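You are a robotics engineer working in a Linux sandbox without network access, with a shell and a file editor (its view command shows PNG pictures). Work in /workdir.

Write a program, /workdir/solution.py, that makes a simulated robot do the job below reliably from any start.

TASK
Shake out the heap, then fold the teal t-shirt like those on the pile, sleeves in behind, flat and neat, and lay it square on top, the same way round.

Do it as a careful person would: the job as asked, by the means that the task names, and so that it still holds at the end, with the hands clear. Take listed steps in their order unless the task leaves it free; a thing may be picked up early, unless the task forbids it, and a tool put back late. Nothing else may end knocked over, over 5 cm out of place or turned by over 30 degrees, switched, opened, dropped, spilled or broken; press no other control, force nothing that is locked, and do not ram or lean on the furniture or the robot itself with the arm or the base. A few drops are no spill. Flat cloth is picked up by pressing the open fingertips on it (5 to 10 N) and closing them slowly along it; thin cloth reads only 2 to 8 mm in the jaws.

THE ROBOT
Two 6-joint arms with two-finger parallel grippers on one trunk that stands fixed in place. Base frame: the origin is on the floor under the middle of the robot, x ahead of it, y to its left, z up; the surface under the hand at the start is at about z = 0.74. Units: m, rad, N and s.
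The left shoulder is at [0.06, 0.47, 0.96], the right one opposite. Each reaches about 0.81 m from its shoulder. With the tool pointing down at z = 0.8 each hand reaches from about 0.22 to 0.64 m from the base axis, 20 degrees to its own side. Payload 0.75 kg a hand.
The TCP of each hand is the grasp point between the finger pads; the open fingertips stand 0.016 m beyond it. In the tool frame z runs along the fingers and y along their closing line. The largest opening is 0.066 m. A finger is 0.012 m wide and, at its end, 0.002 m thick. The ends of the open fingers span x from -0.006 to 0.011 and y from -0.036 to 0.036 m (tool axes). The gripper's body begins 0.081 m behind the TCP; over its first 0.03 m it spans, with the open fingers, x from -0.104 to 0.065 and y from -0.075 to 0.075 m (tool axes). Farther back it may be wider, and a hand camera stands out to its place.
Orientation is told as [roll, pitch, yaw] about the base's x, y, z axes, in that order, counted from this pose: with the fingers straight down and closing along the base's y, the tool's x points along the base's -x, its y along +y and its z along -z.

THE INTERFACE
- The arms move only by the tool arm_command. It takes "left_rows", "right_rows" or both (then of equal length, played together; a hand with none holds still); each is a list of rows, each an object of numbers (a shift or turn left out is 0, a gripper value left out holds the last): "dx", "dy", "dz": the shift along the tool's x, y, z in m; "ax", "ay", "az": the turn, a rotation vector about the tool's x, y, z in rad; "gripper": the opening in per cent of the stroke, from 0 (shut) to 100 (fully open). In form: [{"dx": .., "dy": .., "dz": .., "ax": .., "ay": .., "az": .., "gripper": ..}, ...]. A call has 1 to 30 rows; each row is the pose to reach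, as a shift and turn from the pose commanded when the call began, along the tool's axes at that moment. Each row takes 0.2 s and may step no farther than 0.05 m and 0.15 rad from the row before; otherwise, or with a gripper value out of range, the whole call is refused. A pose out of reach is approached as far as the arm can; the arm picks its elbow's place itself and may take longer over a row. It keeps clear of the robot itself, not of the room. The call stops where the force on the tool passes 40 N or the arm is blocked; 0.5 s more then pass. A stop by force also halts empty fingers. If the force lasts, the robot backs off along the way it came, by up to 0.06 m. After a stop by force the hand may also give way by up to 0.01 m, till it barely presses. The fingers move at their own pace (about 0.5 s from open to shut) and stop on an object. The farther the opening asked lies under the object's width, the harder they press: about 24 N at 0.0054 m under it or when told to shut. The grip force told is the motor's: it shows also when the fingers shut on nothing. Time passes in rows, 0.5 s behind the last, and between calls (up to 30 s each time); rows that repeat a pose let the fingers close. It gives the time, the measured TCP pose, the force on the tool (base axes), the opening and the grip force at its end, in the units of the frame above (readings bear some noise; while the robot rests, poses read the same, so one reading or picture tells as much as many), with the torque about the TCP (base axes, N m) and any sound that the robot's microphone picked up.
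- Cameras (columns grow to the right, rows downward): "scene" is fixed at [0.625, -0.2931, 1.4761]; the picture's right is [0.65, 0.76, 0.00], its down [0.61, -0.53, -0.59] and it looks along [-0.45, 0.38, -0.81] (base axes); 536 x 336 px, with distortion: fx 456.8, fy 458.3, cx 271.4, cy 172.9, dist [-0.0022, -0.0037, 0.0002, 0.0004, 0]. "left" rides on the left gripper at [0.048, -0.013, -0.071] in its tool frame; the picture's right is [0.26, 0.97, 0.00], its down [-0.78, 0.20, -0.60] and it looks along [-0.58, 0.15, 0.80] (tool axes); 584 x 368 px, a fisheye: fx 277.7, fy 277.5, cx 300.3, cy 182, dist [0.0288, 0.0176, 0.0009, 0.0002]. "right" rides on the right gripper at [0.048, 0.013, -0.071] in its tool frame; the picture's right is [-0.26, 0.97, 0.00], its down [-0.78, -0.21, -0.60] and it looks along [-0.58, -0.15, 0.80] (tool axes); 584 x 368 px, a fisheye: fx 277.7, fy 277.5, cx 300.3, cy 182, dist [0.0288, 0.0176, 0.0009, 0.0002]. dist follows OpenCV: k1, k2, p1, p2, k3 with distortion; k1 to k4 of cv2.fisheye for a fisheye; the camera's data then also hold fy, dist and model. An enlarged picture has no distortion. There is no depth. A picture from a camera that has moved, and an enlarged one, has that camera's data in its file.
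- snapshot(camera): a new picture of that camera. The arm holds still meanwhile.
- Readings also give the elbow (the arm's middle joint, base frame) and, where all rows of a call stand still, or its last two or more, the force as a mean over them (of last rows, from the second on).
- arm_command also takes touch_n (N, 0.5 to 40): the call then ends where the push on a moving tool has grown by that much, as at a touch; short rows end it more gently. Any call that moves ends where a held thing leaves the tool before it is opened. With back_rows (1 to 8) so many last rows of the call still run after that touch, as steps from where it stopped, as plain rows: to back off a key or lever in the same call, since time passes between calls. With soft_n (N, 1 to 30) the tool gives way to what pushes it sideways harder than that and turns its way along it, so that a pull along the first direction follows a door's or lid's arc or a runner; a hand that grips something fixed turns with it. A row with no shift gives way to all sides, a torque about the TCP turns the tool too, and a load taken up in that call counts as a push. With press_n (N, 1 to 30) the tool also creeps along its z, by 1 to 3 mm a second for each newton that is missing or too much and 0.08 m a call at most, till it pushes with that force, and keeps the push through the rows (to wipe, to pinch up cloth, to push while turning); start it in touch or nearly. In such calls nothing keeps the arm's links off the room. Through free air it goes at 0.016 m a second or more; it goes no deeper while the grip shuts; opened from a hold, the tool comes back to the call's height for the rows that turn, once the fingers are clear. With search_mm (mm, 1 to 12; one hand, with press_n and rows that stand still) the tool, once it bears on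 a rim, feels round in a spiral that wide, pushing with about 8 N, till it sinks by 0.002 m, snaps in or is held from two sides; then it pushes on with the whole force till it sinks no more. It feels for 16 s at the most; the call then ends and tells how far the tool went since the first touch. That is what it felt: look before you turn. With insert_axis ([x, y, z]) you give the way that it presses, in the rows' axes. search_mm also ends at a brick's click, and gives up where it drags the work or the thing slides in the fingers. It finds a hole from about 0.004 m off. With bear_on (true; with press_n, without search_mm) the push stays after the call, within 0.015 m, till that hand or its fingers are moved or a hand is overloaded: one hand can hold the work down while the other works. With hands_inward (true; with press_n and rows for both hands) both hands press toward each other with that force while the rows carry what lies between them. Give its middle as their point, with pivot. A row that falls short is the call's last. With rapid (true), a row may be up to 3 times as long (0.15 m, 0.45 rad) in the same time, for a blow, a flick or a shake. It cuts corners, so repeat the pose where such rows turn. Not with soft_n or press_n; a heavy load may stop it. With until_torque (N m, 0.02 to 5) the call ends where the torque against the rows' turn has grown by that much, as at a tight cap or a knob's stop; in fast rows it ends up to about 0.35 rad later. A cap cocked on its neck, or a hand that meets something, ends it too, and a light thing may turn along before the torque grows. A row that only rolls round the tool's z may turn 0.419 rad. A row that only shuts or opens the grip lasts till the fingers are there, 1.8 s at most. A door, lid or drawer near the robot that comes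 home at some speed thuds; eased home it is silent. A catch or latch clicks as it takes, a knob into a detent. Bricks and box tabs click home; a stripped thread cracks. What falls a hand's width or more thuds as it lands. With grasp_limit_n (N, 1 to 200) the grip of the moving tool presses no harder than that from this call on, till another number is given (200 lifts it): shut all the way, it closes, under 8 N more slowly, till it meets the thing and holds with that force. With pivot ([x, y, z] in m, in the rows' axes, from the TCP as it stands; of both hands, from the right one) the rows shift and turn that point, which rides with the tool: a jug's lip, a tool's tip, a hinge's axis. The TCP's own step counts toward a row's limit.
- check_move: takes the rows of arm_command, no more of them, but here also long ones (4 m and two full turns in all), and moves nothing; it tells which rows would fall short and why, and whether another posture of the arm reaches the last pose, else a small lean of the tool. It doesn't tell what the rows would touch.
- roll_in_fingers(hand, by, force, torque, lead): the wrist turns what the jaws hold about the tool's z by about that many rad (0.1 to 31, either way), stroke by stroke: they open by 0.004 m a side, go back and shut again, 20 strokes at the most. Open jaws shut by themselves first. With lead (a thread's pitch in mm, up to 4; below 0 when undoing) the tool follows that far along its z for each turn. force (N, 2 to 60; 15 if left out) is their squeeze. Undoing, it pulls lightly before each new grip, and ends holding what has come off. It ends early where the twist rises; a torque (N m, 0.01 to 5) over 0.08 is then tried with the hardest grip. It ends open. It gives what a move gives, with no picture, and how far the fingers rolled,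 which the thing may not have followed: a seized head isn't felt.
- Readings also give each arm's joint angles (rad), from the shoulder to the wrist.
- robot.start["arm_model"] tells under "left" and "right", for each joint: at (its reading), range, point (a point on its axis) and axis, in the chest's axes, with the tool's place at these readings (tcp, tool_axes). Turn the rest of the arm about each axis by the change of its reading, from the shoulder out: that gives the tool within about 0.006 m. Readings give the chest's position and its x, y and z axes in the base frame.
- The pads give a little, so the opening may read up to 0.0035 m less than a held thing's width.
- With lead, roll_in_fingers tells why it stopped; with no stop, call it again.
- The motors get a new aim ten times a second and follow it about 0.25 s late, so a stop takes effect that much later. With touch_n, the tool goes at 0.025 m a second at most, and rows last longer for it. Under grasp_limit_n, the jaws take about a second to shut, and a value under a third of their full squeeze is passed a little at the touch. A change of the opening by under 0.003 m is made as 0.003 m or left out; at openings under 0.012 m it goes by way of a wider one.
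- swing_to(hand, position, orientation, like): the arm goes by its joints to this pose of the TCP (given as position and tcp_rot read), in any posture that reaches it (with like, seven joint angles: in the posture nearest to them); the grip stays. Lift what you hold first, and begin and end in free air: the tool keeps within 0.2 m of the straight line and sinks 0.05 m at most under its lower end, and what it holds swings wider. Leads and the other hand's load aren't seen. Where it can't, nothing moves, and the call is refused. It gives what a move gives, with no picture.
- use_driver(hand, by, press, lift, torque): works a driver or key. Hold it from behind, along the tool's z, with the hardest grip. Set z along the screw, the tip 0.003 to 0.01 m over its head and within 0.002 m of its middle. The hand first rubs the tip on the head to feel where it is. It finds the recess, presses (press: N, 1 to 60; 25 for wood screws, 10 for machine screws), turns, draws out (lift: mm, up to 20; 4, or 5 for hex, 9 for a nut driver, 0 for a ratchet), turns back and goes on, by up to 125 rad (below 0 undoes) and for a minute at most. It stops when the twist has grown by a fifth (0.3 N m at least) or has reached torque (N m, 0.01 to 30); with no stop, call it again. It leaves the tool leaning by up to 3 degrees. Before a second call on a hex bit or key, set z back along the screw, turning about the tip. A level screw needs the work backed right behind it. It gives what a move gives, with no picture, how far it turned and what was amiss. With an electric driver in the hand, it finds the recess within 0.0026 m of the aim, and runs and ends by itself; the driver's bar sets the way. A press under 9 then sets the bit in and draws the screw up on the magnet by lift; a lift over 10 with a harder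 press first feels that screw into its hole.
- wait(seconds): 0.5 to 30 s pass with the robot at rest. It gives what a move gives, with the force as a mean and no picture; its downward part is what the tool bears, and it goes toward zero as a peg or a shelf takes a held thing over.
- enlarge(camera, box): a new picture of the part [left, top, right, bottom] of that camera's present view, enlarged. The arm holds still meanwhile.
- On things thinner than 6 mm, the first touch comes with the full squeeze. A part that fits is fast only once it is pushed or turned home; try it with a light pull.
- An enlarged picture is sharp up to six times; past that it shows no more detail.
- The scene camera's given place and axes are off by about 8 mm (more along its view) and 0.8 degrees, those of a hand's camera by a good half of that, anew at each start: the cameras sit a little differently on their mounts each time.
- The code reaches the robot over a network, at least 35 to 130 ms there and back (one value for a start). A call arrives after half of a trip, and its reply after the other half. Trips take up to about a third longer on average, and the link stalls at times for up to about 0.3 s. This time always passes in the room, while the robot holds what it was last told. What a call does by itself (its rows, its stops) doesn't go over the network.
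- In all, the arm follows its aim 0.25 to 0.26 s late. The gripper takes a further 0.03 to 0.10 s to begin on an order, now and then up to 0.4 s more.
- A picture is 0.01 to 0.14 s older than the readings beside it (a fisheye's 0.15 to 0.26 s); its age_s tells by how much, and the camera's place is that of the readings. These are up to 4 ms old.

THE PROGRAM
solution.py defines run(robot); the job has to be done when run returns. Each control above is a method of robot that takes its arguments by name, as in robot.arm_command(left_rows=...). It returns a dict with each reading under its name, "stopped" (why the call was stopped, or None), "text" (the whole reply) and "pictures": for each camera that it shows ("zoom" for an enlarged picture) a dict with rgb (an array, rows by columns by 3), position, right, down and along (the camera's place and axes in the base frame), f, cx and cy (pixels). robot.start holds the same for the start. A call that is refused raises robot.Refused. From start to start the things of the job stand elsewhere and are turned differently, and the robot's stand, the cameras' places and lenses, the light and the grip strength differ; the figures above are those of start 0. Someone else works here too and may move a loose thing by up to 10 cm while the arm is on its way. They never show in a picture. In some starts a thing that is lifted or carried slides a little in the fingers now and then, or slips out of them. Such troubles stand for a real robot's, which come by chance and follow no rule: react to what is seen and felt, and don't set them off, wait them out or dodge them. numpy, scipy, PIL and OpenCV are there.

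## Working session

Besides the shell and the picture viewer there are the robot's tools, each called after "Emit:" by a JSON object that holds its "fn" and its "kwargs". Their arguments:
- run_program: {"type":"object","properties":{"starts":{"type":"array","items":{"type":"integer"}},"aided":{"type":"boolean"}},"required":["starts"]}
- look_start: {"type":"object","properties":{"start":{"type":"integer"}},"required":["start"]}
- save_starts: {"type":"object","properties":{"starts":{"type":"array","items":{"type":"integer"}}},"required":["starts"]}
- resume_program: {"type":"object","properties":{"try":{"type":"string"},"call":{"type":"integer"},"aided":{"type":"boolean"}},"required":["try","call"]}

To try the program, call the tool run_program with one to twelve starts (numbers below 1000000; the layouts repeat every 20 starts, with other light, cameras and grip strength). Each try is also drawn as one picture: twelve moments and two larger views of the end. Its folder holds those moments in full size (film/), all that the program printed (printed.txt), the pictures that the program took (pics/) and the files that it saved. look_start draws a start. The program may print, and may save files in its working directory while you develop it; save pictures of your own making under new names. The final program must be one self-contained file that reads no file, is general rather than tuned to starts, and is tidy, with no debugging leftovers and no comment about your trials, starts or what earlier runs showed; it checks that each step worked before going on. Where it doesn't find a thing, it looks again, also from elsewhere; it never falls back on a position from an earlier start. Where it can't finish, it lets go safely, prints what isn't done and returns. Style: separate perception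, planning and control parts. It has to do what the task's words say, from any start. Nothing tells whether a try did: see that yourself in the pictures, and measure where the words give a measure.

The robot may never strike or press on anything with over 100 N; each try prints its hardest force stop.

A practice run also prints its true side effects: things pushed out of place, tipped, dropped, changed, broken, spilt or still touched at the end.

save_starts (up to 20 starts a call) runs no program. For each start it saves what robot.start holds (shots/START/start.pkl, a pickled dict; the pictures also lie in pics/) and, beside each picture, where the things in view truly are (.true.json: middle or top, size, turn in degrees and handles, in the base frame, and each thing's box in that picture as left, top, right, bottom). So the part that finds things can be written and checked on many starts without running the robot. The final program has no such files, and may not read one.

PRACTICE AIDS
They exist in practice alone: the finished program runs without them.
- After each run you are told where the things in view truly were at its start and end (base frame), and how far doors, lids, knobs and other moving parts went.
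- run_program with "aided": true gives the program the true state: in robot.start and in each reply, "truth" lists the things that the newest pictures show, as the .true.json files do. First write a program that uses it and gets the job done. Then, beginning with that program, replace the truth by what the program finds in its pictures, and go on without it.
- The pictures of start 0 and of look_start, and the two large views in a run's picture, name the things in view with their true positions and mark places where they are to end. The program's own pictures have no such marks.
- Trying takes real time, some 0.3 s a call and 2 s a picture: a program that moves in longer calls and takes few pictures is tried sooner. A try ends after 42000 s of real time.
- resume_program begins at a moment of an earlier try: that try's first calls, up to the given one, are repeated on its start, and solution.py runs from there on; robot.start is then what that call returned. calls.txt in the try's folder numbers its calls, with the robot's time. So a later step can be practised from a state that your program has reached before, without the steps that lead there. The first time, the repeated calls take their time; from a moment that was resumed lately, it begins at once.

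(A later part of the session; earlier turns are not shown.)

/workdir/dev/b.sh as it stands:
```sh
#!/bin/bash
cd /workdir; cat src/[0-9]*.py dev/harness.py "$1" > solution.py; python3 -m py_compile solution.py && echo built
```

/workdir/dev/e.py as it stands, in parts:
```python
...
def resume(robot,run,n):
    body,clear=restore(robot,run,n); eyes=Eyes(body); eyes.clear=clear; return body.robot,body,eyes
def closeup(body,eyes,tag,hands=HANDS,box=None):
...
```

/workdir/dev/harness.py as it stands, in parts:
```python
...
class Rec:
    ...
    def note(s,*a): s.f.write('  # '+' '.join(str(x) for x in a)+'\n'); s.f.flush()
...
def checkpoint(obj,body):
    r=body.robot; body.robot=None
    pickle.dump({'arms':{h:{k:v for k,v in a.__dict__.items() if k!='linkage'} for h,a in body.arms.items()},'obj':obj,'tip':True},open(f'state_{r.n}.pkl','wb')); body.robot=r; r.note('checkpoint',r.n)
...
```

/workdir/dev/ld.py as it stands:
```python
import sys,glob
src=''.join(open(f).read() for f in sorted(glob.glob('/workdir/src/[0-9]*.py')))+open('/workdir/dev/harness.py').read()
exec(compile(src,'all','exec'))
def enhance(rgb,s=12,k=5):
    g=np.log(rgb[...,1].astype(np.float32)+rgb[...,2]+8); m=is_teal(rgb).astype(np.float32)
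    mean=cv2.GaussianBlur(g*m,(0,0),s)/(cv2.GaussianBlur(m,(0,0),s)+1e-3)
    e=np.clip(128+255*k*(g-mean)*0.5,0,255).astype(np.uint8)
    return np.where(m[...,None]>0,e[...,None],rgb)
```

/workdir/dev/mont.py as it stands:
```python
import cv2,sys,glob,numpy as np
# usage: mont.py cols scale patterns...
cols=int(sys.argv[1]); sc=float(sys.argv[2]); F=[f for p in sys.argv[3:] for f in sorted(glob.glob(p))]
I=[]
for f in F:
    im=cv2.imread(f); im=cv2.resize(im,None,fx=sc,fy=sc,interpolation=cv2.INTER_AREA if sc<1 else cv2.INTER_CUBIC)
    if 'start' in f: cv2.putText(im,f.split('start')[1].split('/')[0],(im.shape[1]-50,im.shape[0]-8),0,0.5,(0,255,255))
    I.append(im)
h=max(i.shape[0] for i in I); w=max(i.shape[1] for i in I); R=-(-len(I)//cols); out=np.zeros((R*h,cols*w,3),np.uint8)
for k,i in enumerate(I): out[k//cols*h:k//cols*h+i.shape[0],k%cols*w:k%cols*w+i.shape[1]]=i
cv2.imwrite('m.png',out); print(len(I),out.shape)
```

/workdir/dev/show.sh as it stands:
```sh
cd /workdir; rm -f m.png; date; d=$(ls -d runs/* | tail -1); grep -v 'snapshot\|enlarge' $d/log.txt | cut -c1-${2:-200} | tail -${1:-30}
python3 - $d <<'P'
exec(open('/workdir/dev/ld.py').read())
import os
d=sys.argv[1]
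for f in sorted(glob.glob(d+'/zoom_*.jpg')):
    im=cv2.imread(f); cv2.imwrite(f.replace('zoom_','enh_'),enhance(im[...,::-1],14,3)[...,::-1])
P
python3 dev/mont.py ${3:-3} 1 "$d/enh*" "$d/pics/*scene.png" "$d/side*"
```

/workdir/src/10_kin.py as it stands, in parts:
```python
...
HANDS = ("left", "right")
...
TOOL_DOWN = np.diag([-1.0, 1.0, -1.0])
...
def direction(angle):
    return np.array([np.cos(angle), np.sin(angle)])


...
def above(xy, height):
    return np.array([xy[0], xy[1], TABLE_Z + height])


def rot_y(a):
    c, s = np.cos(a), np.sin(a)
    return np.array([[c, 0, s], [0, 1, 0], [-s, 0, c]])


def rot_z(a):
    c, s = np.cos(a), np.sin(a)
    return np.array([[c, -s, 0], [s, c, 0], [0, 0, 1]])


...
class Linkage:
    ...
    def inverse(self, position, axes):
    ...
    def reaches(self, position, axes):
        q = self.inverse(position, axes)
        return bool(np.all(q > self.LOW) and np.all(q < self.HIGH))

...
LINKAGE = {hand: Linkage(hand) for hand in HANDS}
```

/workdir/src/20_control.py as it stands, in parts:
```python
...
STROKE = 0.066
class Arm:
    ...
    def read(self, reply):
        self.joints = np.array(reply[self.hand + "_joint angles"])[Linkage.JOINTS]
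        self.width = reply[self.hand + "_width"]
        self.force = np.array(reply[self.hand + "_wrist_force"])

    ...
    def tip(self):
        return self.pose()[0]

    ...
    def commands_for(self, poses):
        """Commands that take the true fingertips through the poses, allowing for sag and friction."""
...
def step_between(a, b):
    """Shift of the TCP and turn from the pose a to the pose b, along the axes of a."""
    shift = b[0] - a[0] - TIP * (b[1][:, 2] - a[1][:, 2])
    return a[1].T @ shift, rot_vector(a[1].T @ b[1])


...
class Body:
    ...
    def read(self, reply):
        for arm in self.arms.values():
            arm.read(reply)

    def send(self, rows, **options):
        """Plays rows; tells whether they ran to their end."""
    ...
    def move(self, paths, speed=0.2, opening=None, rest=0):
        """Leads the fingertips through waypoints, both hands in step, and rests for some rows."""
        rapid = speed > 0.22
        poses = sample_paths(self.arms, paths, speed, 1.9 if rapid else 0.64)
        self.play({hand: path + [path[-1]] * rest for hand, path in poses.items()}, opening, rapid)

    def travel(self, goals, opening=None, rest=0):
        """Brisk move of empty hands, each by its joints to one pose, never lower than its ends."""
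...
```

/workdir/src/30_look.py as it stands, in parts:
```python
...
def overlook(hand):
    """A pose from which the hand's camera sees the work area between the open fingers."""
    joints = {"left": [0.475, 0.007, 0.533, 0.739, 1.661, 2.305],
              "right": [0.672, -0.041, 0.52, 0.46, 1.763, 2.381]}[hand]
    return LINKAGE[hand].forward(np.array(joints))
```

View /workdir/m.png

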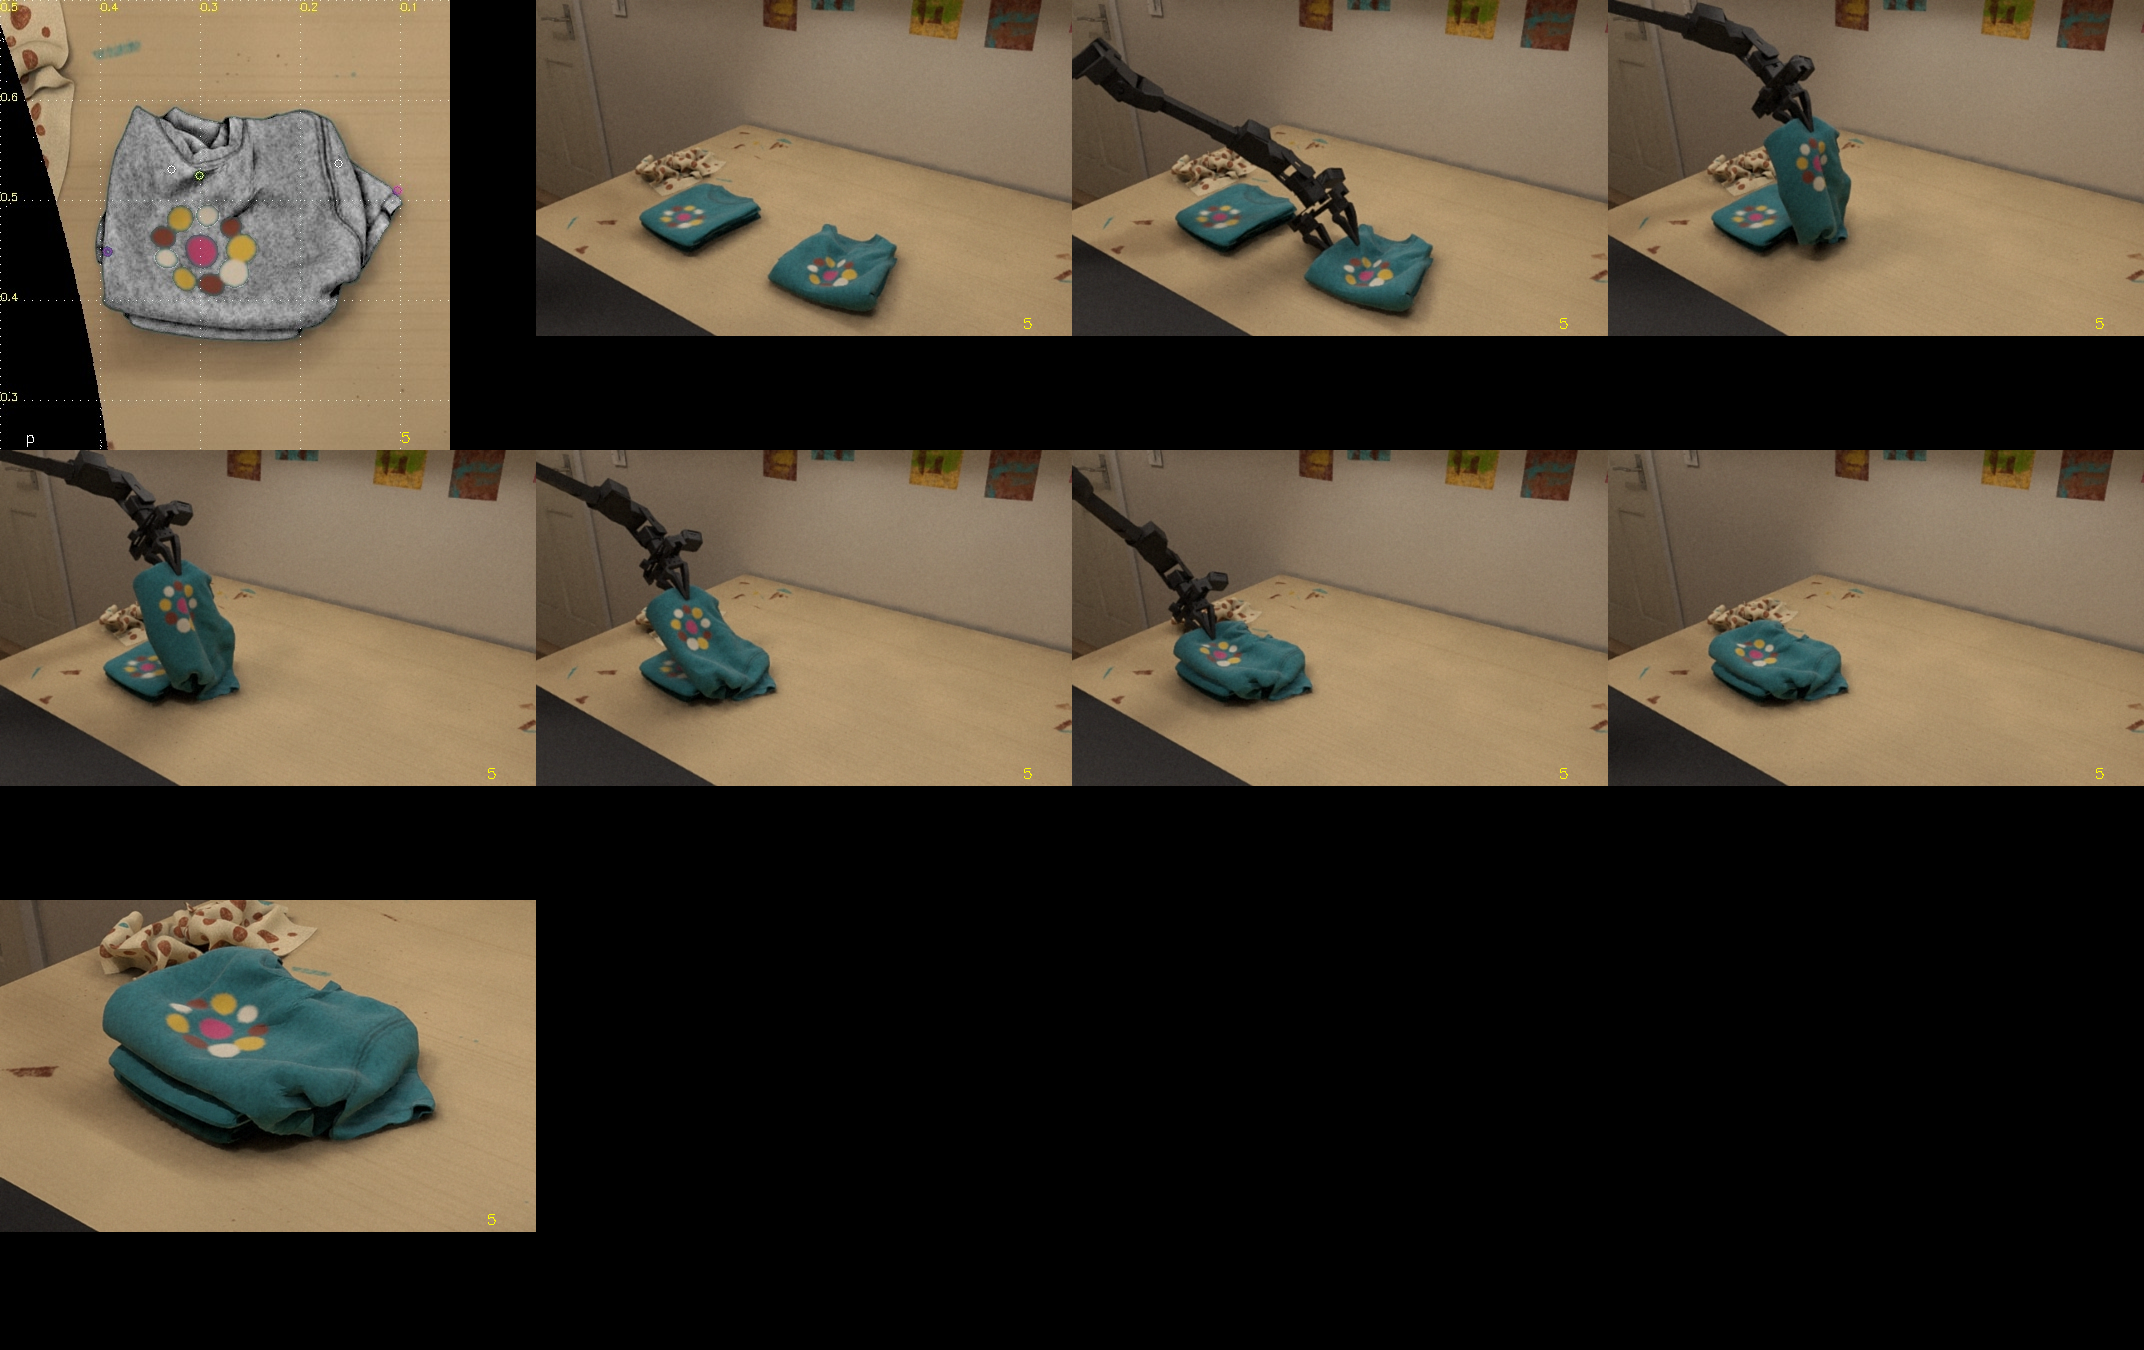

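```bash
cd /workdir && cat >> dev/lib1.py <<'E'
def side_axes(h,a,t):
    """fingers toward heading a, tilt t from vertical, jaws one over the other"""
    return rot_z(a)@rot_y(-t)@rot_z(-LINKAGE[h].sense*np.pi/2)@TOOL_DOWN
def clamp2(body,edges,t=0.78,w=0.06,push=0.01,level=0.0):
    R={h:side_axes(h,a,t) for h,(e,a) in edges.items()}
    def centre(h,s,z,w): e,a=edges[h]; return above(np.array(e)-direction(a)*(s-w/2*np.cos(t)),level+z+w/2*np.sin(t))
    body.travel({h:(centre(h,0.02,0.07,w),R[h]) for h in R},{h:w for h in R})
    body.move({h:[(centre(h,0.02,-0.002,w),R[h]),(centre(h,-push,-0.002,w),R[h])] for h in R},0.1); body.robot.note('in',[(body.arms[h].tip(),body.arms[h].force) for h in R]); body.robot.snapshot(camera='scene')
    W=np.linspace(w,0.012,5)[1:]; rows={}
    for h in R:
        arm=body.arms[h]; o=arm.command; C=arm.commands_for([(centre(h,-push,-0.001,x),R[h]) for x in W])
        rows[h]=[dict(zip(("dx","dy","dz","ax","ay","az"),map(float,np.concatenate(step_between(o,c)))),gripper=100*x/STROKE) for c,x in zip(C+[C[-1]],list(W)+[0])]
        arm.command=C[-1]; arm.goal=(centre(h,-push,-0.001,W[-1]),R[h])
    body.send(rows); body.robot.note('clamped',[(body.arms[h].tip(),body.arms[h].force,body.arms[h].width) for h in R])
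E
python3 - <<'P'
exec(open('dev/ld.py').read()); exec(open('dev/lib1.py').read())
print(side_axes('left',-np.pi/2,0.78),side_axes('right',np.pi/2,0.78))
K=LINKAGE['right']
print(K.inverse(above((0.46,-0.14),0),side_axes('right',1.15,0.78)))
for z in (0.05,0.06,0.07,0.08):
  for t in (0.9,1.0,1.1,1.2,1.3):
    best=None
    for y in np.arange(0.1,0.25,0.002):
        if K.reaches(above((0.45,y),z),side_axes('right',1.05,t)): best=y
    print(z,t,best and (round(best,3),round(np.hypot(0.39,best+0.47),3),K.inverse(above((0.45,best),z),side_axes('right',1.05,t))))
P
```

```text
[[-1.     0.     0.   ]
 [-0.     0.711 -0.703]
 [-0.    -0.703 -0.711]] [[-1.    -0.     0.   ]
 [ 0.     0.711  0.703]
 [-0.     0.703 -0.711]]
[ 0.516  0.692  1.922  1.878  0.453 -0.821]
0.05 0.9 (np.float64(0.176), np.float64(0.755), array([1.021, 1.185, 0.702, 0.065, 0.356, 1.492]))
0.05 1.0 (np.float64(0.184), np.float64(0.761), array([1.028, 1.189, 0.756, 0.095, 0.198, 1.465]))
0.05 1.1 None
0.05 1.2 None
0.05 1.3 None
0.06 0.9 (np.float64(0.18), np.float64(0.758), array([1.025, 1.187, 0.662, 0.052, 0.393, 1.507]))
0.06 1.0 (np.float64(0.188), np.float64(0.765), array([1.031, 1.187, 0.724, 0.069, 0.231, 1.494]))
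0.06 1.1 None
0.06 1.2 None
0.06 1.3 None
0.07 0.9 (np.float64(0.182), np.float64(0.76), array([1.027, 1.18 , 0.642, 0.045, 0.42 , 1.515]))
0.07 1.0 (np.float64(0.192), np.float64(0.768), array([1.035, 1.187, 0.688, 0.049, 0.266, 1.516]))
0.07 1.1 None
0.07 1.2 None
0.07 1.3 None
0.08 0.9 (np.float64(0.186), np.float64(0.763), array([1.03 , 1.189, 0.591, 0.035, 0.463, 1.527]))
0.08 1.0 (np.float64(0.194), np.float64(0.77), array([1.037, 1.179, 0.671, 0.039, 0.292, 1.526]))
0.08 1.1 (np.float64(0.2), np.float64(0.775), array([1.042, 1.182, 0.731, 0.058, 0.13 , 1.509]))
0.08 1.2 None
0.08 1.3 None
```

```bash
cd /workdir && cat dev/lib1.py > dev/e.py && cat >> dev/e.py <<'E'
def run(robot):
    r,body,eyes=resume(robot,'030_start5',253); B=(0.25,0.7,0.05,0.5)
    def snap():
        r.snapshot(camera='scene'); r.note([(x['name'][:6],x['centre'],x.get('yaw'),x.get('corners')) for x in r.truth[:3]])
    A={'left':-1.47,'right':1.15}
    clamp2(body,{'left':((0.495,0.033),A['left']),'right':((0.465,-0.148),A['right'])},push=0.008)
    c0=np.array([0.495,-0.058]); T={h:body.arms[h].goal[0][:2]-c0 for h in HANDS}
    def pose(h,c,da,z,t,k=1.05): return above(np.array(c)+k*(rot_z(da)[:2,:2]@T[h]),z),side_axes(h,A[h]+da,t)
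    def go(K,hands=HANDS,speed=0.12,**k): body.move({h:[pose(h,*x) for x in K] for h in hands},speed,**k)
    go([(c0,0,0.035,0.8),((0.493,-0.04),0,0.075,0.9),((0.49,0.03),-0.05,0.09,0.95)]); snap()
    go([((0.485,0.14),-0.12,0.09,0.95)]); snap()
    go([((0.48,0.245),-0.17,0.085,0.98)]); snap()
    go([((0.48,0.252),-0.17,0.058,0.98)],rest=1); snap(); r.note([body.arms[h].tip() for h in HANDS])
    p,R=body.arms['right'].goal; u=np.append(direction(A['right']-0.17),0)
    body.move({'right':[(p+[0,0,0.004],R),(p+[0,0,0.005]-0.002*u,R),(p-0.04*u+[0,0,0.012],R),(p-0.1*u+[0,0,0.06],R)]},0.08,{'right':0.04})
    go([((0.48,0.258),-0.17,0.085,0.9),((0.478,0.275),-0.17,0.075,0.85),((0.478,0.277),-0.17,0.058,0.85)],['left'],rest=1); snap()
    p,R=body.arms['left'].goal; u=np.append(direction(A['left']-0.17),0)
    body.move({'left':[(p+[0,0,0.004],R),(p+[0,0,0.005]-0.002*u,R),(p-0.04*u+[0,0,0.018],R),(p-0.07*u+[0,0,0.07],R)]},0.08,{'left':0.04})
    body.travel({h:overlook(h) for h in HANDS},{h:STROKE for h in HANDS},rest=2); closeup(body,eyes,'p',box=B,hands=['left']); snap(); r.enlarge(camera='scene',box=[70,150,270,290]); checkpoint(eyes.clear,body)
E
dev/b.sh dev/e.py; python3 - <<'P'
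exec(open('dev/ld.py').read()); exec(open('dev/lib1.py').read())
K=LINKAGE['right']
for y,z,t,a in [(-0.13,0.005,0.78,1.15),(-0.11,0.075,0.9,1.15),(-0.04,0.09,0.95,1.1),(0.02,0.09,0.95,1.06),(0.07,0.09,0.95,1.03),(0.12,0.09,0.95,1.0),(0.175,0.085,0.98,0.98),(0.185,0.058,0.98,0.98)]: print(K.inverse(above((0.45,y),z),side_axes('right',a,t)))
P
```

```text
built
[ 0.551  0.672  1.941  1.917  0.435 -0.831]
[ 0.57   0.524  1.977  1.916  0.474 -0.771]
[ 0.723  0.576  1.836  2.1    0.355 -0.784]
[ 0.836  0.668  1.645  2.109  0.212 -0.68 ]
[ 0.915  0.765  1.447  1.751  0.095 -0.248]
[0.982 0.887 1.197 0.134 0.108 1.428]
[ 1.042  1.082  0.839 -0.211  0.247  1.809]
[ 1.05   1.184  0.725 -0.228  0.261  1.831]
```

```bash
cd /workdir && python3 - <<'P'
exec(open('dev/ld.py').read()); exec(open('dev/lib1.py').read())
K=LINKAGE['right']
for y,z,t,a in [(-0.13,0.005,0.78,1.4),(-0.11,0.075,0.9,1.4),(-0.04,0.09,0.95,1.35),(0.02,0.09,0.95,1.31),(0.07,0.09,0.95,1.28),(0.12,0.09,0.95,1.25),(0.175,0.085,0.98,1.23),(0.182,0.058,1.0,1.23)]: print(K.inverse(above((0.45,y),z),side_axes('right',a,t)))
P
sed -i "s/'right':1.15}/'right':1.4}/; s/((0.48,0.252),-0.17,0.058,0.98)/((0.48,0.252),-0.17,0.058,1.02)/" dev/e.py; dev/b.sh dev/e.py
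```

```text
[ 0.482  0.718  1.827  1.489  0.595 -0.65 ]
[ 0.492  0.583  1.853  1.512  0.667 -0.598]
[ 0.635  0.627  1.73   1.615  0.563 -0.52 ]
[ 0.749  0.71   1.56   1.565  0.448 -0.344]
[ 0.831  0.8    1.376  1.398  0.367 -0.088]
[0.902 0.915 1.141 1.053 0.325 0.333]
[0.965 1.106 0.789 0.675 0.356 0.777]
[0.97  1.188 0.729 0.749 0.323 0.705]
built
```

Emit:
{"fn": "resume_program", "kwargs": {"try": "030_start5", "call": 253, "aided": true}}

```text
start 5: the program ran to its end; ended at 376 s after 21 calls; force stops 0; side effects: none; picture: runs/033_start5/film.png
truly, at the start (base frame, m): teal t-shirt middle [0.475, -0.086, 0.771], its own corners (two of the hem, then the upper outer ends) [[0.466, -0.126, 0.741], [0.447, -0.076, 0.742], [0.463, 0.034, 0.741], [0.531, -0.123, 0.741]], the middle of its top edge [0.475, -0.062, 0.783], 20% lying open; folded teal t-shirt middle [0.475, 0.277, 0.771], turned -94.0 degrees; folded teal t-shirt middle [0.485, 0.276, 0.75], turned -97.0 degrees
truly, at the end (base frame, m): teal t-shirt middle [0.465, 0.285, 0.798], its own corners (two of the hem, then the upper outer ends) [[0.554, 0.328, 0.784], [0.529, 0.245, 0.785], [0.481, 0.215, 0.805], [0.449, 0.393, 0.789]], the middle of its top edge [0.58, 0.285, 0.783], 27% lying open
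```

```bash
cd /workdir && dev/show.sh 60 330 4; python3 dev/mont.py 4 1 "runs/033_start5/enh*" "runs/033_start5/pics/*scene.png" "$(ls runs/033_start5/pics/*zoom.png | tail -1)"
```

```text
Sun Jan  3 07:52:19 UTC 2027
254 arm_command t=356.1 real=1 rapid=True | l n=7 [0.4948, 0.036, 0.8444] F=[0.5, 0.3, 1.2] w=0.0602 | r n=7 [0.4581, -0.1543, 0.8413] F=[1.1, -0.2, 1.3] w=0.0605 
255 arm_command t=357.9 real=5  | l n=6 [0.5022, 0.0148, 0.7739] F=[-2.8, 4.3, 3.9] w=0.0602 | r n=6 [0.4668, -0.1347, 0.7695] F=[-4.9, -6.7, 7.3] w=0.0602 
  # in [(array([0.502, 0.005, 0.763]), array([-2.8,  4.3,  3.9])), (array([ 0.476, -0.126,  0.762]), array([-4.9, -6.7,  7.3]))]
257 arm_command t=361.0 real=34  | l n=5 [0.4935, 0.0226, 0.7588] F=[0.1, -2.7, 5.3] w=0.0101 | r n=5 [0.4583, -0.1389, 0.7556] F=[0.3, 2.8, 4.2] w=0.0078 
  # clamped [(array([0.494, 0.013, 0.748]), array([ 0.1, -2.7,  5.3]), 0.0101), (array([ 0.468, -0.13 ,  0.748]), array([0.3, 2.8, 4.2]), 0.0078)]
258 arm_command t=363.0 real=27  | l n=7 [0.4878, 0.1144, 0.835] F=[2.5, -3.7, -2.7] w=0.009 | r n=7 [0.4423, -0.0545, 0.8383] F=[-1.1, -0.2, 0.0] w=0.0073 
  # [('teal t', [0.467, 0.031, 0.817], None, [[0.39, 0.122, 0.816], [0.395, -0.075, 0.833], [0.553, -0.039, 0.766], [0.567, 0.125, 0.805]]), ('folded', [0.475, 0.277, 0.771], -94.0, None), ('folded', [0.485, 0.276, 0.75], -97.0, None)]
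260 arm_command t=364.7 real=22  | l n=5 [0.4891, 0.2242, 0.8333] F=[2.2, -3.6, -1.5] w=0.009 | r n=5 [0.4323, 0.0577, 0.8413] F=[-2.0, -0.6, 1.3] w=0.0073 
  # [('teal t', [0.463, 0.142, 0.818], None, [[0.383, 0.042, 0.845], [0.543, 0.066, 0.767], [0.57, 0.228, 0.805], [0.393, 0.238, 0.815]]), ('folded', [0.475, 0.277, 0.771], -94.0, None), ('folded', [0.485, 0.276, 0.75], -97.0, None)]
262 arm_command t=366.4 real=28  | l n=5 [0.4915, 0.3282, 0.8294] F=[-3.8, -3.1, 0.7] w=0.009 | r n=5 [0.4242, 0.1635, 0.8399] F=[-1.9, -1.6, 1.4] w=0.0073 
  # [('teal t', [0.462, 0.245, 0.816], None, [[0.375, 0.151, 0.84], [0.55, 0.157, 0.791], [0.573, 0.322, 0.799], [0.396, 0.346, 0.811]]), ('folded', [0.475, 0.277, 0.771], -94.0, None), ('folded', [0.485, 0.276, 0.75], -97.0, None)]
264 arm_command t=367.7 real=20  | l n=3 [0.4912, 0.3359, 0.8025] F=[-3.9, -2.5, 1.4] w=0.009 | r n=3 [0.4259, 0.1715, 0.8127] F=[-0.9, -1.1, 2.1] w=0.0073 
  # [('teal t', [0.463, 0.252, 0.798], None, [[0.376, 0.157, 0.817], [0.555, 0.161, 0.786], [0.579, 0.324, 0.792], [0.393, 0.351, 0.793]]), ('folded', [0.475, 0.277, 0.771], -94.0, None), ('folded', [0.485, 0.276, 0.75], -97.0, None)]
  # [array([0.49 , 0.323, 0.797]), array([0.438, 0.18 , 0.804])]
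266 arm_command t=370.0 real=34  | r n=8 [0.3915, 0.0748, 0.8648] F=[1.9, 3.9, -1.1] w=0.0403 
267 arm_command t=371.4 real=23  | l n=4 [0.492, 0.366, 0.8047] F=[0.2, -0.8, 1.3] w=0.009 
  # [('teal t', [0.465, 0.285, 0.798], None, [[0.375, 0.195, 0.815], [0.557, 0.194, 0.788], [0.58, 0.359, 0.791], [0.396, 0.385, 0.792]]), ('folded', [0.475, 0.277, 0.771], -94.0, None), ('folded', [0.485, 0.276, 0.75], -97.0, None)]
269 arm_command t=373.4 real=19  | l n=7 [0.4978, 0.4382, 0.8712] F=[0.0, -0.1, -1.2] w=0.0398 
270 arm_command t=376.0 real=2 rapid=True | l n=10 [0.2927, 0.1972, 1.4279] F=[0.7, 0.3, -0.1] w=0.0658 | r n=10 [0.2577, -0.2025, 1.4156] F=[-1.3, -0.4, -3.9] w=0.0661 
  # [('teal t', [0.465, 0.285, 0.798], None, [[0.374, 0.194, 0.814], [0.562, 0.199, 0.795], [0.578, 0.359, 0.788], [0.395, 0.385, 0.792]])]
  # checkpoint 274
9 (1350, 2144, 3)
10 (1350, 2144, 3)
```

View /workdir/m.png

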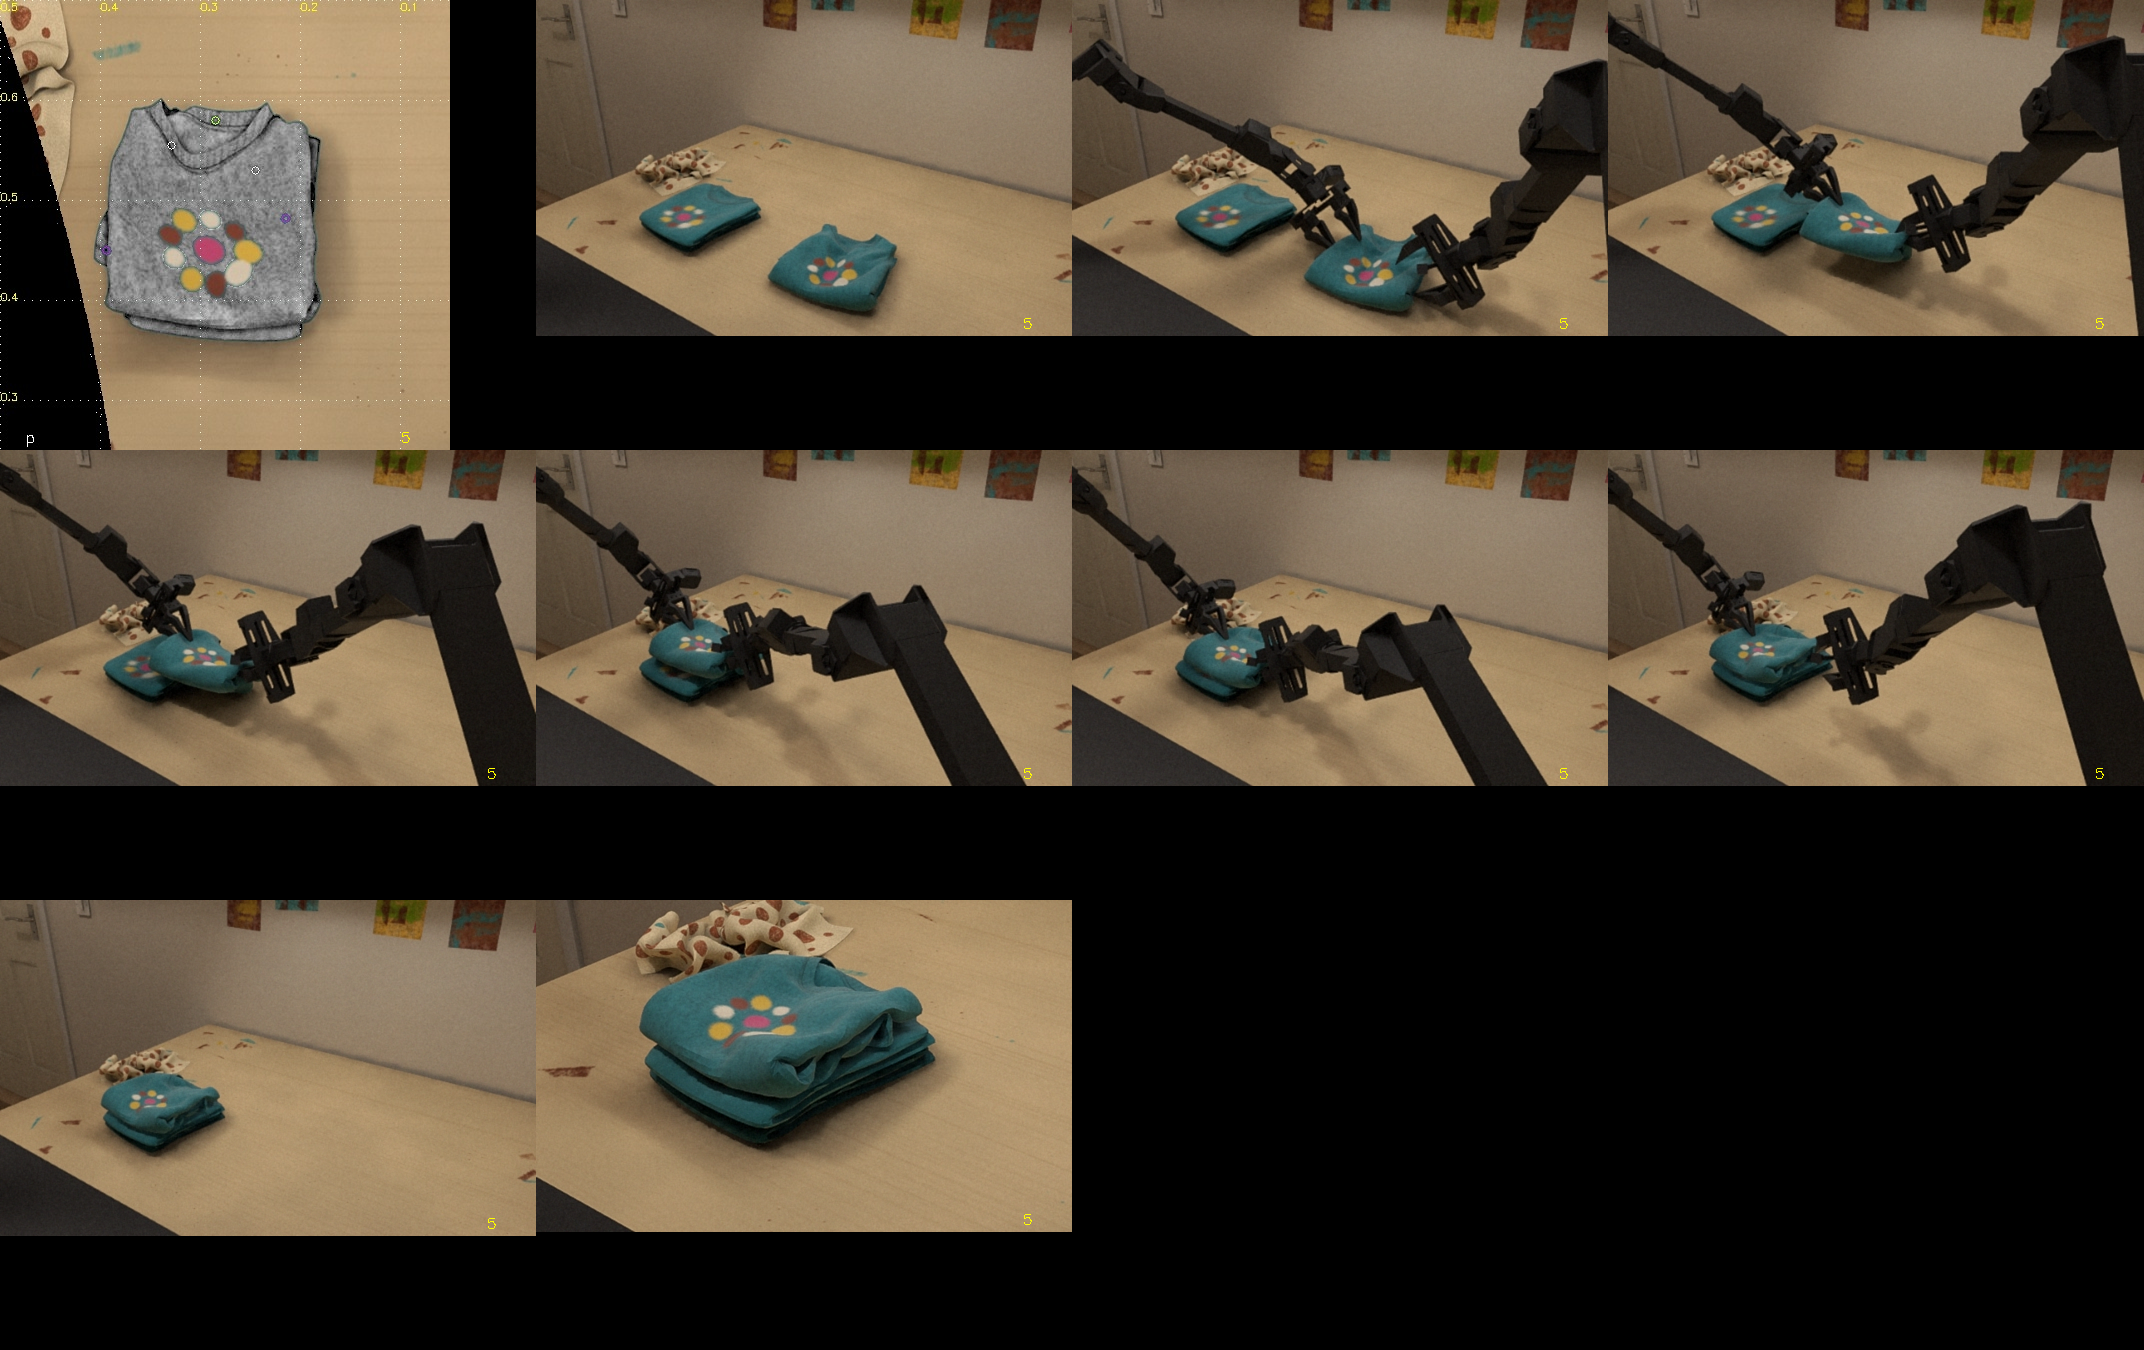

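```bash
cd /workdir; ls; ls src dev; wc -l src/* dev/*.py dev/*.sh; cat src/10_kin.py src/18_axes.py
```

```text
__pycache__
dev
m.png
m16.png
pics
runs
shots
solution.py
src
start0
dev:
b.sh
base0.py
cal1.py
choose_cal.py
choose_views.py
e.py
e1.py
fm.pkl
harness.py
kin.py
ld.py
lib1.py
mont.py
sag.py
show.sh
viz.py
widths.py

src:
10_kin.py
15_vision.py
18_axes.py
20_control.py
30_look.py
  145 src/10_kin.py
  206 src/15_vision.py
   30 src/18_axes.py
  164 src/20_control.py
   49 src/30_look.py
   38 dev/base0.py
   98 dev/cal1.py
   25 dev/choose_cal.py
   23 dev/choose_views.py
  185 dev/e.py
   19 dev/e1.py
   58 dev/harness.py
   31 dev/kin.py
    8 dev/ld.py
  166 dev/lib1.py
   11 dev/mont.py
   13 dev/sag.py
   23 dev/viz.py
   20 dev/widths.py
    2 dev/b.sh
    9 dev/show.sh
 1323 total
import cv2
import numpy as np
from scipy import ndimage
from scipy.optimize import least_squares
from scipy.spatial import cKDTree
from scipy.spatial.transform import Rotation

TABLE_Z = 0.74
HANDS = ("left", "right")


class Trouble(Exception):
    """A step did not work out."""


# ======================================================================================
# Geometry and kinematics
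# ======================================================================================

TOOL_DOWN = np.diag([-1.0, 1.0, -1.0])
TIP = 0.016  # the fingertips stand this far beyond the TCP
UP = np.array([0.0, 0.0, 1.0])


def unit(v):
    v = np.asarray(v, float)
    return v / max(np.linalg.norm(v), 1e-12)


def heading(v):
    return float(np.arctan2(v[1], v[0]))


def direction(angle):
    return np.array([np.cos(angle), np.sin(angle)])


def normal(v):
    """The plane vector v turned a quarter turn to the left."""
    return np.array([-v[1], v[0]])


def wrap(angle, period=2 * np.pi):
    return (angle + period / 2) % period - period / 2


def above(xy, height):
    return np.array([xy[0], xy[1], TABLE_Z + height])


def rot_y(a):
    c, s = np.cos(a), np.sin(a)
    return np.array([[c, 0, s], [0, 1, 0], [-s, 0, c]])


def rot_z(a):
    c, s = np.cos(a), np.sin(a)
    return np.array([[c, -s, 0], [s, c, 0], [0, 0, 1]])


def rot_about(vector):
    return cv2.Rodrigues(np.asarray(vector, float))[0]


def rot_vector(matrix):
    return Rotation.from_matrix(matrix).as_rotvec()


def tool_axes(yaw, lean=0.0):
    """Fingers down, leaning toward the heading yaw, closing level and across it."""
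    return rot_z(yaw) @ rot_y(-lean) @ TOOL_DOWN


class Linkage:
    """Kinematics of one arm. A pose is the place of the fingertips and the tool axes."""

    UPPER, CRANK, FOREARM, HAND = 0.3, 0.06, 0.3, 0.1997 + TIP
    JOINTS = [0, 1, 3, 4, 5, 6]  # the readings that belong to real joints
    LOW = np.array([-2.9, -1.7, 0.5, -2.6, 0.12, -2.95])
    HIGH = np.array([2.9, 1.19, 3.0, 2.6, 2.08, 2.95])

    def __init__(self, hand):
        self.sense = -1.0 if hand == "left" else 1.0
        self.shoulder = np.array([0.06, -0.47 * self.sense, 0.96])

    def frames(self, q):
        """Elbow, wrist, fingertips and tool axes at the joint angles q."""
        upper = rot_z(self.sense * q[0]) @ rot_y(q[1])
        elbow = self.shoulder + upper @ [self.CRANK, 0, self.UPPER]
        fore = upper @ rot_y(q[2])
        wrist = elbow + fore[:, 2] * self.FOREARM
        axes = fore @ rot_z(self.sense * q[3]) @ rot_y(q[4]) @ rot_z(self.sense * q[5])
        return elbow, wrist, wrist + axes[:, 2] * self.HAND, axes

    def forward(self, q):
        return self.frames(q)[2:]

    def inverse(self, position, axes):
        w = position - axes[:, 2] * self.HAND - self.shoulder
        upper, crank = np.hypot(self.UPPER, self.CRANK), np.arctan2(self.CRANK, self.UPPER)
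        cosine = (w @ w - upper ** 2 - self.FOREARM ** 2) / (2 * upper * self.FOREARM)
        bend = np.arccos(np.clip(cosine, -1, 1))
        rise = np.arctan2(np.hypot(w[0], w[1]), w[2]) - np.arctan2(
            self.FOREARM * np.sin(bend), upper + self.FOREARM * np.cos(bend))
        yaw = heading(w)
        m = (rot_z(yaw) @ rot_y(rise + bend)).T @ axes
        return np.array([self.sense * yaw, rise - crank, bend + crank,
                         self.sense * np.arctan2(m[1, 2], m[0, 2]),
                         np.arccos(np.clip(m[2, 2], -1, 1)),
                         self.sense * np.arctan2(m[2, 1], -m[2, 0])])

    def reaches(self, position, axes):
        q = self.inverse(position, axes)
        return bool(np.all(q > self.LOW) and np.all(q < self.HIGH))

    def lean_to_reach(self, position, axes):
        """The tool axes, leaned away from the shoulder just as far as the position needs."""
        def stretched(candidate):
            q = self.inverse(position, candidate)
            return q[2] < self.LOW[2] or q[1] > self.HIGH[1] or q[4] > self.HIGH[4]

        if not stretched(axes):
            return axes
        outward = unit(position - self.shoulder)
        turn = unit(np.cross(axes[:, 2], outward)) * np.arccos(axes[:, 2] @ outward)
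        low, high = 0.0, next((share for share in np.arange(0.1, 0.95, 0.1)
                               if not stretched(rot_about(turn * share) @ axes)), 0.7)
        for _ in range(8):
            middle = (low + high) / 2
            low, high = (middle, high) if stretched(rot_about(turn * middle) @ axes) else (low, middle)
        return rot_about(turn * high) @ axes

    def sag(self, q):
        """How far the soft shoulder and elbow yield to the weight of the arm."""
        elbow, wrist, tip, _ = self.frames(q)
        outward = np.append(direction(self.sense * q[0]), 0)
        levers = np.array([(self.shoulder + elbow) / 2, (elbow + wrist) / 2,
                           wrist + 0.417 * (tip - wrist)]) @ outward
        weights = np.array([7.8, 5.9, 7.4])
        at_shoulder = weights @ (levers - self.shoulder @ outward)
        at_elbow = weights[1:] @ (levers[1:] - elbow @ outward)
        return np.array([0, 0.0034 * at_shoulder, 0.0022 * at_elbow, 0, 0, 0])


LINKAGE = {hand: Linkage(hand) for hand in HANDS}


def clear_of_trunk(hand, point, axes):
    wrist = point - axes[:, 2] * Linkage.HAND
    return wrist[0] > 0.235 or wrist[2] > 1.02


def pinch_axes(hand, point, yaw, firmness=1.0):
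    """Tool axes that reach the point with both fingertips level, turned as near to yaw as can be.

    Gives (cost, yaw, axes), or None where the point is out of reach.
    """
    leans = np.arange(0.0, 0.76, 0.05)
    choices = [(firmness * abs(turn) + 0.6 * abs(lean), yaw + turn, lean)
               for turn in np.arange(-1.5, 1.51, 0.15) for lean in np.append(leans, -leans[1:14])]
    for cost, turned, lean in sorted(choices):
        axes = tool_axes(turned, lean)
        if LINKAGE[hand].reaches(point - 0.008 * UP, axes) and clear_of_trunk(hand, point, axes):
            return cost, turned, axes
    return None


def outward(hand, point):
    return heading(point[:2] - LINKAGE[hand].shoulder[:2])


def nearest_turn(hand, point, yaw, later=0.0):
    """Of the two yaws that close along one line, that which leaves room to turn later."""
    middle = outward(hand, point) - later / 2
    return middle + wrap(yaw - middle, np.pi)
```

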